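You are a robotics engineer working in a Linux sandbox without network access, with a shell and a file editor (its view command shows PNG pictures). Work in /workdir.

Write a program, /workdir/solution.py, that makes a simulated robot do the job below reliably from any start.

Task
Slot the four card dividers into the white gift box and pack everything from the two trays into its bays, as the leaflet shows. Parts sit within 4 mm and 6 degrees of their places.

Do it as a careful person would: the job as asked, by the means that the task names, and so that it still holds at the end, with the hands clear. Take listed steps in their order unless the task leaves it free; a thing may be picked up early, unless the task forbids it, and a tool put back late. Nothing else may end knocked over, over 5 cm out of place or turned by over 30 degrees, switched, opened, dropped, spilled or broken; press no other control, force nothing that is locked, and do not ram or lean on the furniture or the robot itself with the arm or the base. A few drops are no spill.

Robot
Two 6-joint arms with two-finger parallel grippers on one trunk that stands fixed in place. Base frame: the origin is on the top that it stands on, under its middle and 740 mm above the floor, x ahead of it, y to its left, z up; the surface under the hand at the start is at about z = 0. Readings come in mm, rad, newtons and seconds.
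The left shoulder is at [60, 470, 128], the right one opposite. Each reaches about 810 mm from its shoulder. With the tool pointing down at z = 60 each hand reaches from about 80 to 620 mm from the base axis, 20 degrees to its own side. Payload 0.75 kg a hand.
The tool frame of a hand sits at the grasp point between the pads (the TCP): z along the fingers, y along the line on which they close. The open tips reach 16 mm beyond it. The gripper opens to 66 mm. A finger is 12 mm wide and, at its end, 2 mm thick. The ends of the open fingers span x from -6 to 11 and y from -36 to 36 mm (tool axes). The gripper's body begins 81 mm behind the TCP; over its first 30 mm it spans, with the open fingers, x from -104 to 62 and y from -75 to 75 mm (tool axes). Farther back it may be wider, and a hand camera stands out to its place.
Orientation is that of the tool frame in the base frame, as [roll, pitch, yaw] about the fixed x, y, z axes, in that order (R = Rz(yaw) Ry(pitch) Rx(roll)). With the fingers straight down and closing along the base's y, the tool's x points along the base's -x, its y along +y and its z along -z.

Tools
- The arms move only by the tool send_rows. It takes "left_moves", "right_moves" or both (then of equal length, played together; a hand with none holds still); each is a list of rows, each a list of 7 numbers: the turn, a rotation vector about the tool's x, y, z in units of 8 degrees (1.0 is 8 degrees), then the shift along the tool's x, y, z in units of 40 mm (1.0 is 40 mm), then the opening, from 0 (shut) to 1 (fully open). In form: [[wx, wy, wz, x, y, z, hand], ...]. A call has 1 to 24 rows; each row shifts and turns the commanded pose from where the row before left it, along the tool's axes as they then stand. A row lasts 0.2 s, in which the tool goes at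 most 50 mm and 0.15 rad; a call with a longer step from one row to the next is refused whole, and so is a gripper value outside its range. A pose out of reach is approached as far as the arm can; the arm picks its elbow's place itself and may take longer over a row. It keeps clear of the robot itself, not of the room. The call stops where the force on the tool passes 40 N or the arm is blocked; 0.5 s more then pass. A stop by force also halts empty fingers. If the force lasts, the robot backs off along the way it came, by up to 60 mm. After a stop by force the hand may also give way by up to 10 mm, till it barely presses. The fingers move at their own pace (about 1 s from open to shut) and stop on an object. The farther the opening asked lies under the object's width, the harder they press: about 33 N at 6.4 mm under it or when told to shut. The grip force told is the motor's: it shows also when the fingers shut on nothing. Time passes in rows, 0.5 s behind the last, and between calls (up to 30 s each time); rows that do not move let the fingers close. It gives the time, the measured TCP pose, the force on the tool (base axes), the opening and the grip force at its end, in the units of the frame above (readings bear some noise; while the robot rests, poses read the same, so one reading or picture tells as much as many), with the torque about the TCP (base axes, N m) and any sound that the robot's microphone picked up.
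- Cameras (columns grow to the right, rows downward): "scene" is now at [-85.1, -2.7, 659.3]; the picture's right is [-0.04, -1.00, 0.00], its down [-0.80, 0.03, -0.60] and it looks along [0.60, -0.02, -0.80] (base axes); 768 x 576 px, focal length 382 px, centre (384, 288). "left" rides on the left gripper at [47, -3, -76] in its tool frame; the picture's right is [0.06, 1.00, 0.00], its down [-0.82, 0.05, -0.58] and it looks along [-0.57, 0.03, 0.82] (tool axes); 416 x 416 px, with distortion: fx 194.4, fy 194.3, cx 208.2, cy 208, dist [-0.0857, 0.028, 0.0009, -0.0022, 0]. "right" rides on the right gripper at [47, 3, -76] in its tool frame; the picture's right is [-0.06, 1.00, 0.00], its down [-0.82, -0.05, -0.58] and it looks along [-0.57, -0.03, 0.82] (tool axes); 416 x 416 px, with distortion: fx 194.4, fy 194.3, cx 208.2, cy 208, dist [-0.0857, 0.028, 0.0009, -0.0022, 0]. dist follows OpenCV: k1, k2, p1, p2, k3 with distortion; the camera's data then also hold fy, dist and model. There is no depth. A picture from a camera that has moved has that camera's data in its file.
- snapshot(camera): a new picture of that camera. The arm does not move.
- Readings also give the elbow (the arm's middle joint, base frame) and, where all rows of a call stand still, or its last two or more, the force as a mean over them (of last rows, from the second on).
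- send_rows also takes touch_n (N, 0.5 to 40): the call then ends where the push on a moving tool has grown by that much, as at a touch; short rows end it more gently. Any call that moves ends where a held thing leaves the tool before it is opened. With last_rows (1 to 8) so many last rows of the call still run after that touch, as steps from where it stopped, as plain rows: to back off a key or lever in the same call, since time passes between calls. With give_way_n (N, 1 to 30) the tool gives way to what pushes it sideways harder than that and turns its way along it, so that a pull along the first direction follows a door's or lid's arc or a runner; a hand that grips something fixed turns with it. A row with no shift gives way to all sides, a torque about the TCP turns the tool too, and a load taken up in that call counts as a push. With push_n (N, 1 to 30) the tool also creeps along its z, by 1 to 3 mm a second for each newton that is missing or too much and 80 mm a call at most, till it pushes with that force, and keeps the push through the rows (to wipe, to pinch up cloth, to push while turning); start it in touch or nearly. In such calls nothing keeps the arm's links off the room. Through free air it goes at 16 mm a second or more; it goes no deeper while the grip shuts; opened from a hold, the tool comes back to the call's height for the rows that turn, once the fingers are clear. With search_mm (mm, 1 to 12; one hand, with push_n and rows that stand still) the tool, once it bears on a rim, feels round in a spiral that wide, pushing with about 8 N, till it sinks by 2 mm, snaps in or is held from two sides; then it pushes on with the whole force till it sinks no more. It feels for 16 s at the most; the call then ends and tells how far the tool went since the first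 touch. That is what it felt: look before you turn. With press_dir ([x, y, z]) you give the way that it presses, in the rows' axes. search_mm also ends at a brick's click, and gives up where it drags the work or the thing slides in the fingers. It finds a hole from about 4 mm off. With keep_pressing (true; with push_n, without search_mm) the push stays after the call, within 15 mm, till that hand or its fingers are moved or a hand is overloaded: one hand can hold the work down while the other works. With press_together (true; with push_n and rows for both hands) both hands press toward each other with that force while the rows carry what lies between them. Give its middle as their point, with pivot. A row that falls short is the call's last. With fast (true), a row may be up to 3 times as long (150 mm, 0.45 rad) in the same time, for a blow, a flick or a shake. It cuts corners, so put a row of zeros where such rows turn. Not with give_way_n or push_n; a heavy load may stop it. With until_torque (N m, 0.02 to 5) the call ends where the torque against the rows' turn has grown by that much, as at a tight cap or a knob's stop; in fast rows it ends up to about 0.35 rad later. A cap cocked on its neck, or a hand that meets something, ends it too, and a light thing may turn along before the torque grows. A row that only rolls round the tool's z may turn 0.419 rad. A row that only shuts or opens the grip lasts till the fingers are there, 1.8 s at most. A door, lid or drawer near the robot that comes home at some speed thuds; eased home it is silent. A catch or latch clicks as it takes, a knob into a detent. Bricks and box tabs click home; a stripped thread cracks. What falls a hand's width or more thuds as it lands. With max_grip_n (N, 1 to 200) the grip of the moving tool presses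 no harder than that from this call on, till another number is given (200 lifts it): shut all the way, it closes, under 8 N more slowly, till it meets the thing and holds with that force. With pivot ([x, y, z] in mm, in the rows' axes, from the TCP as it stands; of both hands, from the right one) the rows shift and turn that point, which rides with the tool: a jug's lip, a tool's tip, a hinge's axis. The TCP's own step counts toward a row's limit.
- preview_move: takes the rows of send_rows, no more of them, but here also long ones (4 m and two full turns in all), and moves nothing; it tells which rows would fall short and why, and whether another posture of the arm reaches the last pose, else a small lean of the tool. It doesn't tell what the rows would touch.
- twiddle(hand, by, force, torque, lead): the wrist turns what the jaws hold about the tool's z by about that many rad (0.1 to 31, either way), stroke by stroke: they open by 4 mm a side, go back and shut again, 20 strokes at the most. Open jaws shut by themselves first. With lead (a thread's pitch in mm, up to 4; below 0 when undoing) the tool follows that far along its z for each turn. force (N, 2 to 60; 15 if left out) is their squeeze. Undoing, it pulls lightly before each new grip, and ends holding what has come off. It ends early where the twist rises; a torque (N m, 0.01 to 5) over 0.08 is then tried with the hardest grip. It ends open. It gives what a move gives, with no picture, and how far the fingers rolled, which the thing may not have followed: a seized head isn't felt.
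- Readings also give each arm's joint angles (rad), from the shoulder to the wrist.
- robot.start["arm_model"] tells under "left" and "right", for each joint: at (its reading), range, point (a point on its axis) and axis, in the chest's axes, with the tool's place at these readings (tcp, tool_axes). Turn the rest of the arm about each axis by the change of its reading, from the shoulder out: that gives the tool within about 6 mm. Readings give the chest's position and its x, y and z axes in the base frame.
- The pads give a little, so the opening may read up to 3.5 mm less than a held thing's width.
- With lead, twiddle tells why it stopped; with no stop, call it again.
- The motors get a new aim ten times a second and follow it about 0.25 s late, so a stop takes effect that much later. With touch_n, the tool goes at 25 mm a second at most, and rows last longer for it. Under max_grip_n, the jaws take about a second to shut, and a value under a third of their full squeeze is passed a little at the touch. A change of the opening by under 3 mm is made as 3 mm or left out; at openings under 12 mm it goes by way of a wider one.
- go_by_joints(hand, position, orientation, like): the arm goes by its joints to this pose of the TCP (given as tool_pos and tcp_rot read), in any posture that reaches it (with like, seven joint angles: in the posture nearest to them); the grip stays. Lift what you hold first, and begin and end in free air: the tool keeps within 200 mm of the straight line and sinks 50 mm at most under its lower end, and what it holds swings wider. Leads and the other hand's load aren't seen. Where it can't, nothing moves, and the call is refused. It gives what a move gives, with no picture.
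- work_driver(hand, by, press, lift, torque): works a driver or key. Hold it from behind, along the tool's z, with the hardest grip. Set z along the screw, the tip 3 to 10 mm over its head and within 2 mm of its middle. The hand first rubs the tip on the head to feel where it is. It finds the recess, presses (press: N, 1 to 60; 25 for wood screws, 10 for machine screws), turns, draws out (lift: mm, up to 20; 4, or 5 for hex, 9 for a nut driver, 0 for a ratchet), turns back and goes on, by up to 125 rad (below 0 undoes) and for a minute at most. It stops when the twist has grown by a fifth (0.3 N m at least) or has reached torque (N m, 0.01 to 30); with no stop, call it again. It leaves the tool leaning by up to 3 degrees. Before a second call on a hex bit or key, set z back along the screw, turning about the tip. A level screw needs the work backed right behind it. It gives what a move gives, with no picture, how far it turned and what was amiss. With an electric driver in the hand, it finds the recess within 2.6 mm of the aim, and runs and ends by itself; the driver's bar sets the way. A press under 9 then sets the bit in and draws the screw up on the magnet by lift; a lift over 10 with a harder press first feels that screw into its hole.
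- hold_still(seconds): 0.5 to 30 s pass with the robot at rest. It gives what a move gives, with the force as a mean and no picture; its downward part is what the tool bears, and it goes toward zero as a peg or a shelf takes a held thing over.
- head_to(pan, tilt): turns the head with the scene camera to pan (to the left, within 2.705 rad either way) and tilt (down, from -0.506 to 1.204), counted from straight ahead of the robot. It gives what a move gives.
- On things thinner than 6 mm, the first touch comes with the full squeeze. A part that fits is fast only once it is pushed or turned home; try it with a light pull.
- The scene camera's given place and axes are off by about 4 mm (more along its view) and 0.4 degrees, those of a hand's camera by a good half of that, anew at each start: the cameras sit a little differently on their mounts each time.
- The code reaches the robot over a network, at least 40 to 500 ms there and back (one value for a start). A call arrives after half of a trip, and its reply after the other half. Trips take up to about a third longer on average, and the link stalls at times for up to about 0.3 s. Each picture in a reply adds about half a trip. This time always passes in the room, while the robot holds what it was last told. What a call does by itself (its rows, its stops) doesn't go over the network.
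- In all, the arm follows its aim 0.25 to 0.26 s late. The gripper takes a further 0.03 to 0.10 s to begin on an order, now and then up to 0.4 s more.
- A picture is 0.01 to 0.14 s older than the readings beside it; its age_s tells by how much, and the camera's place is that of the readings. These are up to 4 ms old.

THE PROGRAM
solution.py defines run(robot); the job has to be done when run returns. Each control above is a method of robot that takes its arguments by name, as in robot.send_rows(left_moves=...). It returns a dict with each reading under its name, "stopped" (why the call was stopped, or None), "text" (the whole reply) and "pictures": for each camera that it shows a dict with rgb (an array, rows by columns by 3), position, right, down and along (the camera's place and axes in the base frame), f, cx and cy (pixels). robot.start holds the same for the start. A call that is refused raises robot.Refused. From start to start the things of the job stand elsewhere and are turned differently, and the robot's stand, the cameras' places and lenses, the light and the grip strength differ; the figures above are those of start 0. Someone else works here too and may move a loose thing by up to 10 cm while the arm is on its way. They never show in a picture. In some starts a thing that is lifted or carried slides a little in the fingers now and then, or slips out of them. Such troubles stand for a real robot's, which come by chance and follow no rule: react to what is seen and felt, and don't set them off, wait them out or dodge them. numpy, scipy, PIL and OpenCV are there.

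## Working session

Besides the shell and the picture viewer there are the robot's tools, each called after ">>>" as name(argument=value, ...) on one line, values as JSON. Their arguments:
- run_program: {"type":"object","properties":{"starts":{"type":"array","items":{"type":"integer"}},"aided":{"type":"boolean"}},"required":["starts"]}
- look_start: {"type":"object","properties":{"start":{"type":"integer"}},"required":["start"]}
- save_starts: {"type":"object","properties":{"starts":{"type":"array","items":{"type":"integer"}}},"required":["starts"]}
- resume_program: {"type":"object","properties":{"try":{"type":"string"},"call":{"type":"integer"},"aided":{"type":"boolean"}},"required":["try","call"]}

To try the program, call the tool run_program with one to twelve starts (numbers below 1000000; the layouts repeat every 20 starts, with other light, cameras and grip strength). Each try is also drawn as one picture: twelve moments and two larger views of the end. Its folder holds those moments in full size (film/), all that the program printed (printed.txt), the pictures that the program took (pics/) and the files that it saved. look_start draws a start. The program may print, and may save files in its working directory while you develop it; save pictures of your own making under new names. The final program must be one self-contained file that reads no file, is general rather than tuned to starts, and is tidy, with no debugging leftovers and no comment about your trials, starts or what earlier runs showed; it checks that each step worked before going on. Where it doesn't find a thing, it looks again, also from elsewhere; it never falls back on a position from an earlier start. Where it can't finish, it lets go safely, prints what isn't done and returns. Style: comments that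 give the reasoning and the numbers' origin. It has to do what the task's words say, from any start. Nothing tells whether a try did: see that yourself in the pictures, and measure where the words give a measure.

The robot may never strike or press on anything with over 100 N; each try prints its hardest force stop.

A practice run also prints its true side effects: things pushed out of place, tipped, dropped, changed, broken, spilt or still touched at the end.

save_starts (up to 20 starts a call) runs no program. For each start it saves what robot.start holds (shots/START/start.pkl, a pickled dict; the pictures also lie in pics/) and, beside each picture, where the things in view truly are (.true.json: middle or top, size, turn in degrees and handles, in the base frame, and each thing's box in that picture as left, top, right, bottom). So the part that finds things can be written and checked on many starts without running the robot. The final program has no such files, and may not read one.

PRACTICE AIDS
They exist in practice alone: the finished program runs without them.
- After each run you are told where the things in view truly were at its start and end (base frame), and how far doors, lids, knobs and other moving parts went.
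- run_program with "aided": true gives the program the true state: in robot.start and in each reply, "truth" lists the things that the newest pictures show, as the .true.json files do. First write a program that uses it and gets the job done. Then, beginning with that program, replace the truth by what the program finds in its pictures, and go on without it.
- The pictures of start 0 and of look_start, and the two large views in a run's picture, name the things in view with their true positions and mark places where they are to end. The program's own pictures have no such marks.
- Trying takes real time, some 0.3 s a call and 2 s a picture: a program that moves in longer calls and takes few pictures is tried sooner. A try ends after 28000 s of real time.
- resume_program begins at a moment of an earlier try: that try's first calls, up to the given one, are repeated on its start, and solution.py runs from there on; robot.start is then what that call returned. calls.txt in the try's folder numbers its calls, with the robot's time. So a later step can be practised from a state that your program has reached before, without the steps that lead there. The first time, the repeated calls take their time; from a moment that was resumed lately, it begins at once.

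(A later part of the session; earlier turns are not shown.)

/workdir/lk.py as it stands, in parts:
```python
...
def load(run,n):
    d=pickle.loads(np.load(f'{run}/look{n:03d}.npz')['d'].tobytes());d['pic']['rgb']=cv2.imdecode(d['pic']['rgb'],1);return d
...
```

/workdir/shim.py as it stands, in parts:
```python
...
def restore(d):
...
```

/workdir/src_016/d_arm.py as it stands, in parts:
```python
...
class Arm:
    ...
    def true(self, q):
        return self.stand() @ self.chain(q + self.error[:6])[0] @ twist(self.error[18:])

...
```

```bash
cd /workdir && cat shim.py x5.py build.py lk.py lm.py sl.sh dev.py; ls; ls runs | tail -30
```

```text
# ---- development shim
import pickle, time, traceback
np.set_printoptions(precision=2, suppress=True, linewidth=200)
LOG=open('log.txt','w');CALLS=[0];NOW=[0.0];LOOKS=[]
def log(*a): print('[%d %.0fs]'%(CALLS[0],NOW[0]),*a,file=LOG,flush=True)
class Counting:
    def __init__(s,r): s.r=r;s.start=r.start;s.Refused=r.Refused
    def __getattr__(s,n):
        f=getattr(s.r,n)
        def g(**k):
            CALLS[0]+=1;r=f(**k);NOW[0]=r.get('t',NOW[0])
            if n!='snapshot' and not r.get('stopped') is None: log('STOPPED',r['stopped'])
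            if any(x in r.get('text','').lower() for x in('sound','heard','thud','click')): log('SOUND',[l for l in r['text'].split('\n') if any(x in l.lower() for x in('sound','heard','thud','click'))])
            return r
        return g
def state(w,full=False):
    d=dict(arms=[{k:(v.copy() if hasattr(v,'copy') else v) for k,v in vars(a).items()} for a in w.arms],head=w.head.copy(),
      things=[dict({k:v for k,v in vars(t).items() if k not in('shape','holder')},holder=None if t.holder is None else t.holder.side if isinstance(t.holder,Arm) else w.things.index(t.holder)) for t in w.things],
      tints={None if k is None else k.side:v for k,v in w.tints.items()},calls=CALLS[0])
    d['doubt']=w.doubt.copy() if full else w.doubt.astype(np.float32)[np.triu_indices(len(w.doubt))][:0]
    return d
def restore(d):
    w=World.__new__(World);w.arms=[]
    for v in d['arms']:
        a=Arm.__new__(Arm);vars(a).update({k:(x.copy() if hasattr(x,'copy') else x) for k,x in v.items()});w.arms.append(a)
    side={a.side:a for a in w.arms};w.head=d['head'];w.doubt=d['doubt'].copy();w.things=[]
    for v in d['things']:
        t=Thing(v['kind'],v['local'],v['at']);vars(t).update(v);w.things.append(t)
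    for t in w.things: t.holder=side[t.holder] if isinstance(t.holder,str) else None if t.holder is None else w.things[t.holder]
    w.tints={side.get(k):v for k,v in d['tints'].items()}
    return w
def st6(T): return step_of(T)*[1,1,1,1/DEG,1/DEG,1/DEG]
_look=World.look
def look(self,picture,arm,*a,**k):
    before=state(self,True);c0=self.camera(arm)[0].copy();v=_look(self,picture,arm,*a,**k);n=len(LOOKS);LOOKS.append(0)
    if hasattr(v,'fit') and hasattr(v,'outline'):
        d=apart(c0,v.T)
        log('look',n,arm.side if arm else 'scene','n %d fit %.2f innov %.1f %.2f'%(len(v.fit),v.fit.mean(),*d),' '.join('%s:%.2f'%(t.kind[:5],t.match) for t in self.things if t.points>25 and t.match<0.5))
    pic=dict(picture,rgb=cv2.imencode('.png',np.asarray(picture['rgb']))[1])
    np.savez_compressed('look%03d.npz'%n,d=np.frombuffer(pickle.dumps(dict(before=before,after=state(self),pic=pic,arm=arm.side if arm else None,uv=getattr(getattr(v,'outline',None),'uv',None),fit=getattr(v,'fit',None))),np.uint8))
    return v
World.look=look
def run(robot):
    rig=Rig(Counting(robot));w=rig.world
    take_stock(rig);log('missing',missing(w));done=[]
    box=w.of_kind('box')[0]
    for n,(kind,x,y,z) in enumerate(PACKING):
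        pickle.dump(state(w,True),open('cp%02d.pkl'%n,'wb'));log('CHECKPOINT',n)
        thing=min((t for t in w.of_kind(kind) if t not in done),key=lambda t:apart(t.pose,box.pose)[0],default=None)
        if thing is None: continue
        try: bring(rig,thing,pose(x,y,FLOOR+z))
        except Trouble as e:
            log('TROUBLE',e);print(n,e)
            for a in rig.arms:
                rig.look(a)
                if rig.held(a): w.hand_over(thing,None);thing.lost=True
                try:
                    rig.fingers(a,a.width+8)
                    rig.move(a,[within_reach(a,raised(a.pose,70))],10);rig.fingers(a,OPEN);rig.park(a)
                except Trouble as e: log('TROUBLE2',e)
            rig.look(None)
        done.append(thing)
    for a in rig.arms: rig.park(a)
    rig.look(None)
    for t in w.things:
        if t.holder is box: log('FINAL',t.kind,st6(t.local),'%.2f'%t.match)
import sys,glob
src=''.join(open(f).read() for f in sorted(glob.glob('/workdir/src/[a-z]_*.py')))
for f in sys.argv[1:]: src+='\n\n'+open(f).read()
open('/workdir/solution.py','w').write(src)
compile(src,'solution.py','exec')
"""lk.py run looks... : overlay montage"""
from dev import *
import dev
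def load(run,n):
    d=pickle.loads(np.load(f'{run}/look{n:03d}.npz')['d'].tobytes());d['pic']['rgb']=cv2.imdecode(d['pic']['rgb'],1);return d
_s=open('/workdir/shim.py').read();exec(_s[_s.index('def state'):_s.index('_look=')]);CALLS=[0]
if __name__=='__main__':
    run=glob.glob('runs/'+sys.argv[1]+'*'+sys.argv[2])[0];ims=[];sc=float(sys.argv[3])
    for n in sys.argv[4:]:
        raw=n.endswith('r');n=int(n.rstrip('r'));d=load(run,n);v=View(d['pic'])
        im=overlay(v,None if raw else d['uv'],d['fit'],2,rot=d['arm'] is not None,crop=None if d['arm'] else (130,130,650,450)).copy()
        im=cv2.resize(im,None,fx=sc/2,fy=sc/2,interpolation=cv2.INTER_AREA);cv2.putText(im,str(n),(5,20),0,0.7,(255,255,0),2);ims.append(im)
    save(ims,max(1,min(len(ims),int(1400//max(i.shape[1] for i in ims)))))
"""lm.py scale run:start:look[r] ... : overlay montage across runs"""
from lk import *
sc=float(sys.argv[1]);ims=[]
for a in sys.argv[2:]:
    r,s,n=a.split(':');raw=n.endswith('r');n=int(n.rstrip('r'));d=load(f'runs/{r}_start{s}',n);v=View(d['pic'])
    im=overlay(v,None if raw else d['uv'],d['fit'],2,rot=d['arm'] is not None,crop=None if d['arm'] else (130,130,650,450)).copy()
    im=cv2.resize(im,None,fx=sc/2,fy=sc/2,interpolation=cv2.INTER_AREA) if d['arm'] else cv2.resize(im,None,fx=sc/2*0.8,fy=sc/2*0.8,interpolation=cv2.INTER_AREA)
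    cv2.putText(im,f'{s}:{n}',(5,20),0,0.7,(255,255,0),2);ims.append(im)
save(ims,max(1,min(len(ims),int(1400//max(i.shape[1] for i in ims)))))
#!/bin/bash
# sl.sh run start cpA cpB [pattern to drop]
awk "/CHECKPOINT $3\$/,/CHECKPOINT $4\$/" runs/$1_start$2/log.txt | grep -v "${5:-zzzz}" | sed 's/  */ /g; s/\[ /[/g; s/ \]/]/g; s/short divider/sd/' | cut -c1-${W:-150}
import glob,pickle,json,sys,time
from PIL import Image
exec(compile(''.join(open(f).read() for f in sorted(glob.glob('/workdir/src/[a-y]_*.py'))),'all','exec'))
open('/workdir/all','w').write(''.join(open(f).read() for f in sorted(glob.glob('/workdir/src/[a-y]_*.py'))))
np.set_printoptions(precision=2, suppress=True, linewidth=170)
def loadpic(path):
    d=json.load(open(path.replace('.png','.json'))); d['rgb']=np.array(Image.open(path).convert('RGB')); return d
def overlay(view,ol,good=None,scale=3,crop=None,rot=False):
    im=cv2.resize(view.rgb,None,fx=scale,fy=scale,interpolation=cv2.INTER_CUBIC)
    if ol is not None:
      for i,p in enumerate(getattr(ol,'uv',ol)):
        g=1 if good is None else good[i]
        cv2.circle(im,tuple(int(k) for k in np.round(((p+0.5)*scale-0.5)*16)),int(12),(0,220,0) if g>0.4 else (255,0,0),-1,cv2.LINE_AA,4)
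    if crop: im=im[crop[1]*scale:crop[3]*scale,crop[0]*scale:crop[2]*scale]
    return im[::-1,::-1] if rot else im
def save(ims,cols,name='v/a.png'):
    h=max(i.shape[0] for i in ims);w=max(i.shape[1] for i in ims)
    W=np.zeros((h*((len(ims)+cols-1)//cols),w*cols,3),np.uint8)
    for k,i in enumerate(ims): W[(k//cols)*h:(k//cols)*h+i.shape[0],(k%cols)*w:(k%cols)*w+i.shape[1]]=i
    Image.fromarray(W).save(name)
def toolpose(r,side):
    T=np.eye(4);T[:3,3]=r[side+'_tool_pos'];T[:3,:3]=Rotation.from_euler('xyz',r[side+'_tcp_rot']).as_matrix();return T
def ortho(view,T,xr,yr,z,res=0.5,grid=10,lab=20):
    xs=np.arange(xr[1],xr[0],-res)-res/2; ys=np.arange(yr[1],yr[0],-res)-res/2
    X,Y=np.meshgrid(xs,ys,indexing='ij'); uv=view.project(apply(T,np.stack([X,Y,X*0+z],-1))).astype(np.float32)
    im=cv2.remap(view.rgb,uv,None,cv2.INTER_CUBIC)
    if grid:
        for x in range(int(np.ceil(xr[0]/grid))*grid,int(xr[1])+1,grid):
            for y in range(int(np.ceil(yr[0]/grid))*grid,int(yr[1])+1,grid):
                r,c=int(round((xr[1]-x)/res)),int(round((yr[1]-y)/res)); im[max(r-1,0):r+1,max(c-1,0):c+1]=(255,0,0) if x%50 or y%50 else (0,0,255)
        for x in range(int(np.ceil(xr[0]/lab))*lab,int(xr[1])+1,lab): cv2.putText(im,str(x),(0,int((xr[1]-x)/res)+4),0,0.4,(0,255,255),1)
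        for y in range(int(np.ceil(yr[0]/lab))*lab,int(yr[1])+1,lab): cv2.putText(im,str(y),(int((yr[1]-y)/res)-12,12),0,0.4,(0,255,255),1)
    return im
NAMES={'white gift box':'box','short divider':'short divider','long divider':'long divider','bottle insert':'insert','gift bottle':'bottle','spare battery':'battery','travel charger':'charger','cream gift tube':'tube','coiled cable':'cable','tea carton':'tea'}
def truth_world(s,things=None):
    W=[]
    for t in things or json.load(open(f'/workdir/shots/{s}/pics/000_scene.true.json'))['things']:
        k=NAMES[t['name']];yaw=t['yaw']+(0 if k=='short divider' else 90)
        T=pose(*t['centre'][:2],0 if k=='box' else 4,yaw);W.append([k,T])
        if k=='long divider': W.append(['tray',T@pose(-112.6,0.3,-4)])
        if k=='tea':
            B=T@pose(yaw=-90)
            W+=[['tray',B@pose(27,74.5,-4)],['dental kit',B@pose(100.5,62)],['comb',B@pose(100.5,12)],['cotton buds',B@pose(100.5,-38)],['towel',B@pose(-38.7,175.5)],['towel',B@pose(-38.7,105.5)]]
    return W
all
an1.py
an2.py
an3.py
an4.py
an5.py
an6.py
an7.py
an8.py
base.py
build.py
bundle.py
cal7.pkl
cams.pkl
cams0.pkl
cams7.pkl
dev.py
fit7.pkl
fitb0.pkl
fitb7.pkl
fric.pkl
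kin.py
lk.py
lm.py
mont.py
o0.txt
pics
runs
shapes_dev.py
shim.py
shots
sl.sh
solution.py
src
src_016
src_old
start0
t1.py
t10.py
t11.py
t12.py
t13.py
t14.py
t15.py
t16.py
t17.py
t18.py
t19.py
t2.py
t20.py
t21.py
t22.py
t23.py
t24.py
t25.py
t26.py
t3.py
t4.py
t5.py
t6.py
t7.py
t8.py
t9.py
v
x1.py
x2.py
x3.py
x4.py
x5.py
007_start0
007_start7
008_start0
008_start7
009_start0
009_start1
009_start2
009_start3
009_start4
009_start5
010_start2
010_start5
011_start2
012_start2
013_start2
014_start2
014_start5
014_start7
015_start2
015_start5
016_start0
016_start1
016_start10
016_start19
016_start3
016_start4
016_start6
016_start7
016_start8
016_start9
```

View /workdir/start0/pics/000_scene.png

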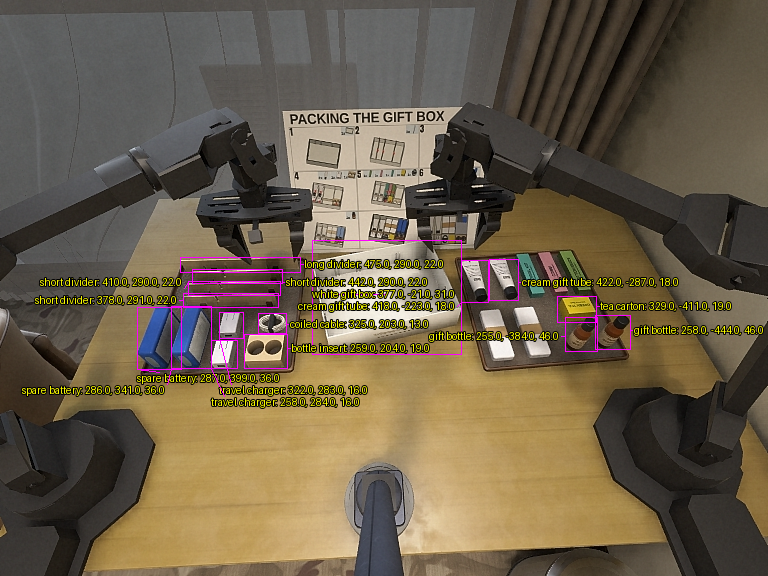

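```bash
cd /workdir && cat x4.py | head -30; python3 -c "
import json;d=json.load(open('shots/0/pics/000_scene.true.json'));print([k for k in d]);[print(t) for t in d['things'][:2]+[t for t in d['things'] if 'tube' in t['name']][:1]]"; ls runs/015_start2 | grep -v look | head -40; grep CHECKPOINT runs/015_start2/log.txt | head -10; W=170 ./sl.sh 015 2 4 5
```

```text
def run(robot):
    rig=Rig(Counting(robot));L=[]
    for a in rig.arms: rig.anchor(a)
    rng=np.random.default_rng(0);soft0=Arm.soft.copy()
    for rep in range(3):
      for vi,(gain,soft,step,nrow) in enumerate(((0.5,1,4,1),(0.3,1,4,1),(0.8,1,4,1),(0.5,3,4,1),(0.5,0.3,4,1),(0.5,1,4,3),(0.5,1,8,2),(0.5,1,2,1))):
        Arm.gain=gain;Arm.soft=soft0*soft
        G={a.side:pose(rng.uniform(120,150),a.sign*rng.uniform(150,170),40,*((0,-10),(-a.sign*90,-10),(0,0))[rep])@DOWN for a in rig.arms}
        G={a.side:shifted(G[a.side],[200+30*rep,-a.sign*20,85]) for a in rig.arms}
        def go(h,pace):
            rows={a.side:a.rows_for(a.aims_along([raised(G[a.side],x) for x in h],pace)) for a in rig.arms};n=max(map(len,rows.values()))+2
            for k in range(0,n,24):
                r=robot.send_rows(**{s+'_moves':[[*map(float,x),1.0] for x in (v+[[0]*6]*(n-len(v)))[k:k+24]] for s,v in rows.items()})
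            for a in rig.arms: a.read(r);a.learn_lag()
        go([85,50],40)
        for k,h in enumerate(np.arange(50-step,50-step*11,-step) if step<8 else np.arange(42,-10,-8)):
            go([h],step/nrow*1.3)
            for a in rig.arms: L.append((rep,vi,k,a.side,st6(inv(raised(G[a.side],h))@a.pose),a.aim-a.q,a.heading.copy(),a.sag.copy(),a.stick.copy()))
    pickle.dump(L,open('ramp.pkl','wb'))
['time_s', 'things']
{'name': 'white gift box', 'centre': [377.0, -21.0, 31.0], 'size': [259.0, 190.0, 62.0], 'yaw': -78.0, 'tilt': 0, 'foot_top_z': [0.0, 62.0], 'box': [312, 240, 461, 354]}
{'name': 'short divider', 'centre': [442.0, 290.0, 22.0], 'size': [183.0, 3.0, 36.0], 'yaw': -90.0, 'tilt': 0, 'foot_top_z': [4.0, 40.0], 'box': [192, 269, 282, 283]}
{'name': 'cream gift tube', 'centre': [418.0, -223.0, 18.0], 'size': [39.0, 112.0, 28.0], 'yaw': -87.0, 'tilt': 2, 'foot_top_z': [2.0, 34.0], 'box': [461, 260, 488, 302]}
calls.txt
cp00.pkl
cp01.pkl
cp02.pkl
cp03.pkl
cp04.pkl
cp05.pkl
cp06.pkl
cp07.pkl
cp08.pkl
cp09.pkl
cp10.pkl
cp11.pkl
cp12.pkl
cp13.pkl
cp14.pkl
cp15.pkl
cp16.pkl
cp17.pkl
cp18.pkl
cp19.pkl
film
film.png
log.txt
pics
printed.txt
solution.py
[32 71s] CHECKPOINT 0
[123 222s] CHECKPOINT 1
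[168 300s] CHECKPOINT 2
[216 376s] CHECKPOINT 3
[264 450s] CHECKPOINT 4
[311 540s] CHECKPOINT 5
[336 587s] CHECKPOINT 6
[358 626s] CHECKPOINT 7
[381 665s] CHECKPOINT 8
[452 791s] CHECKPOINT 9
[264 450s] CHECKPOINT 4
[264 450s] == tube right to [125. 0. 0.] grip [-24. 0. 24.] [0. 0. 0.]
[267 460s] look 89 right n 513 fit 0.86 innov 1.5 0.34 
[269 462s] look 90 right n 422 fit 0.86 innov 0.5 0.08 
[273 469s] pregrip [-0.09 0.12 0.7 -0.08 0.04 0.09]
[274 471s] gripped tube 23.2 8.7 [0.17 -0.87 1.49 0.14 -0.08 -0.03]
[276 475s] lifted 23.2 8.6
[278 480s] look 91 right n 379 fit 0.66 innov 1.0 0.32 short:0.36 short:0.39 tube:0.37
[278 480s] over match 0.37/138 off [-1.36 1.15 22.62 0.66 0.08 2.38] inhand [-0.35 0.15 -0.41 -0.76 -0.08 -2.61] sd [0.28 0.28 0.39 0.69 0.2 0.23]
[278 480s] drop 0.0
[280 483s] look 92 right n 373 fit 0.67 innov 0.3 0.09 short:0.47 tube:0.34
[280 483s] near match 0.34/138 off [-0.38 -0.59 10.15 -0.23 0.17 0.14] inhand [-0.36 0.14 -0.36 -0.91 -0.09 -2.66] sd [0.25 0.26 0.34 0.61 0.16 0.21]
[282 487s] down True [-1.14 0.07 -0.37 0.04 -0.22 0.17] 23.2
[287 495s] look 93 right n 815 fit 0.77 innov 1.2 0.31 
[287 495s] placed match 0.88/123 off [0.19 -0.79 -0.81 -0.37 1.88 -1.06] inhand [125.19 -0.79 -0.81 -0.37 1.88 -1.06] sd [0.95 0.99 0.58 1.33 0.46 0.3]
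[287 495s] == tube left to [352.05 67.24 3.01] grip [-24. 0. 24.] [0. 0. 0.]
[290 505s] look 94 left n 811 fit 0.73 innov 1.0 0.28 short:0.37
[292 507s] look 95 left n 817 fit 0.65 innov 0.5 0.04 short:0.33 short:0.49
[296 514s] pregrip [0.24 -0.18 0.23 -0.03 0.1 -0.17]
[297 517s] gripped tube 23.5 7.4 [-0.19 0.73 2.69 -0.31 -0.25 0.01]
[299 521s] lifted 23.2 8.4
[301 524s] look 96 left n 989 fit 0.67 innov 0.7 0.19 tube:0.39
[301 524s] over match 0.39/152 off [2.72 1.39 68.02 0.56 -1.08 -0.33] inhand [-0.31 0.48 -0.72 -0.32 -0.68 0.31] sd [0.26 0.24 0.4 0.72 0.22 0.2]
[301 524s] drop 33.75
[304 529s] look 97 left n 959 fit 0.67 innov 0.5 0.07 tube:0.40
[304 529s] near match 0.40/153 off [0.96 0.06 46.95 -0.06 -0.08 0.06] inhand [-0.35 0.48 -0.54 -0.2 -0.69 0.23] sd [0.23 0.21 0.35 0.63 0.16 0.17]
[306 533s] down True [-0.18 -0.6 -0.31 0.08 0.09 -0.11] 23.2
[311 540s] look 98 left n 1323 fit 0.68 innov 2.4 0.31 tube:0.43
[311 540s] placed match 0.43/107 off [-0.29 -2.8 -0.44 0.3 -0.07 0.32] inhand [32.04 102.04 2.12 0.32 -0.15 0.32] sd [0.37 0.39 0.63 1.32 0.52 0.36]
[311 540s] CHECKPOINT 5
```

```bash
cd /workdir && grep -B6 -A1 "cannot reach" runs/016_start6/log.txt | cut -c1-190; cat > t27.py <<'E'
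from lk import *
import collections
M=collections.defaultdict(list);F=[]
for run in ['runs/015_start2','runs/015_start5']+sys.argv[1:]:
  for f in sorted(glob.glob(run+'/look*.npz'))[16:]:
    d=pickle.loads(np.load(f)['d'].tobytes())
    if d['fit'] is not None: F.append(d['fit'].mean())
    for t in d['after']['things']:
        if t['points']>25: M[(t['kind'],'scene' if d['arm'] is None else 'own' if t['holder']==d['arm'] else 'held' if isinstance(t['holder'],str) else 'tray' if t['holder'] is None else 'box')].append(t['match'])
print('fit',np.percentile(F,[0,2,10,50]))
for k in sorted({k for k,_ in M}): print('%-14s'%k,'  '.join('%s %s'%(w,np.percentile(M[k,w],[3,50]).round(2)) for w in('scene','tray','own','held','box') if M[k,w]))
a=restore(load('runs/016_start6',20)['before']).arms[0];print(a.limits)
E
python3 t27.py runs/016_start0 runs/016_start7
```

```text
[478 769s] look 133 left n 915 fit 0.28 innov 1.0 0.33 tray:0.31 inser:0.17 long :0.08 short:0.09 batte:0.24 charg:0.25 charg:0.37 batte:0.38 cable:0.22
[480 770s] look 134 left n 800 fit 0.32 innov 0.6 0.19 tray:0.30 inser:0.25 long :0.11 short:0.12 batte:0.19 charg:0.39 charg:0.39 batte:0.46 cable:0.17
[484 777s] pregrip [-0.52  0.22  0.27  0.16 -0.02  0.34]
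[485 778s] gripped battery 27.8 21.2 [-0.59  0.42  0.89  0.04  0.09  0.45]
[487 782s] lifted 27.8 22.4
[487 782s] release [0. 0. 0. 0. 0. 0.] fall 0.0
[487 782s] TROUBLE the left arm cannot reach [125.  93. 181.]
[488 782s] look 135 left n 694 fit 0.32 innov 0.7 0.17 tray:0.19 inser:0.19 long :0.04 short:0.14 charg:0.42 batte:0.47 cable:0.27
fit [0.24 0.34 0.5  0.68]
battery        scene [0.5  0.88]  tray [0.25 0.81]  own [0.45 0.79]  box [0.06 0.47]
bottle         scene [0.6  0.83]  tray [0.37 0.7 ]  own [0.43 0.5 ]  held [0.34 0.5 ]  box [0.14 0.47]
box            scene [0.78 0.82]  tray [0.36 0.69]
cable          scene [0.31 0.71]  tray [0.32 0.61]  own [0.33 0.38]  box [0.12 0.38]
charger        scene [0.93 0.93]  tray [0.77 0.97]  own [0.47 0.64]  box [0.17 0.77]
comb           scene [0.94 0.94]  tray [0.86 0.94]  own [0.15 0.49]  box [0.03 0.41]
cotton buds    scene [0.95 0.95]  tray [0.5  0.85]  own [0.1  0.46]  box [0.06 0.59]
dental kit     scene [0.96 0.97]  tray [0.84 0.94]  own [0.16 0.51]  box [0.02 0.34]
insert         scene [0.17 0.7 ]  tray [0.21 0.87]  own [0.46 0.58]  held [0.39 0.54]  box [0.27 0.81]
long divider   scene [0.16 0.81]  tray [0.57 0.76]  own [0.42 0.57]  held [0.18 0.65]  box [0.08 0.67]
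short divider  scene [0.36 0.64]  tray [0.84 0.9 ]  own [0.47 0.56]  held [0.13 0.59]  box [0.07 0.55]
tea            scene [0.95 0.96]  tray [0.72 0.93]  own [0.57 0.71]  box [0.13 0.67]
towel          scene [0.3  0.84]  tray [0.71 0.92]  own [0.13 0.59]  box [0.03 0.77]
tray           scene [0.67 0.91]  tray [0.48 0.79]
tube           scene [0.11 0.69]  tray [0.05 0.63]  own [0.11 0.36]  box [0.1  0.55]
[[-3.05  3.05]
 [-1.82  1.22]
 [ 0.03  3.11]
 [-3.05  3.05]
 [-1.83  2.2 ]
 [-3.05  3.05]]
```

```bash
cd /workdir && grep -A12 "== .*\(tube\|comb\|dental\)" runs/015_start5/log.txt | grep -B1 "over" | cut -c1-120; rm -f v/a.png; python3 lm.py 1.6 015:2:96 015:2:96r
```

```text
[278 474s] look 91 right n 700 fit 0.62 innov 1.1 0.35 tube:0.29
[278 474s] over match 0.29/135 off [ 1.24 -1.13 65.72 -0.5   1.03  0.45] inhand [-0.05 -0.38 -1.52 -0.02  0.54 -0.44] sd
--
[300 513s] look 96 right n 958 fit 0.51 innov 1.3 0.23 box:0.17 tube:0.49 tube:0.46 short:0.49 short:0.16
[300 513s] over match 0.49/150 off [ 1.42 -2.98 62.24 -1.02 -0.16  0.55] inhand [-1.15 -0.1   1.5   0.51 -0.69 -0.16] sd
--
[438 749s] look 130 right n 857 fit 0.50 innov 0.9 0.15 tube:0.33 tube:0.35 charg:0.20 long :0.49
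[438 749s] over match 0.55/133 off [-0.16  1.36 66.19  0.42  0.25  0.68] inhand [ 0.03  0.15 -2.14 -0.36 -0.11 -0.37] sd
--
[483 830s] look 140 right n 1022 fit 0.68 innov 0.7 0.16 box:0.46 tube:0.42
[483 830s] over match 0.71/134 off [-0.39 -0.23 68.16  0.09 -2.26  0.64] inhand [ 0.37  0.05 -1.56 -0.16 -2.92 -0.31] sd
```

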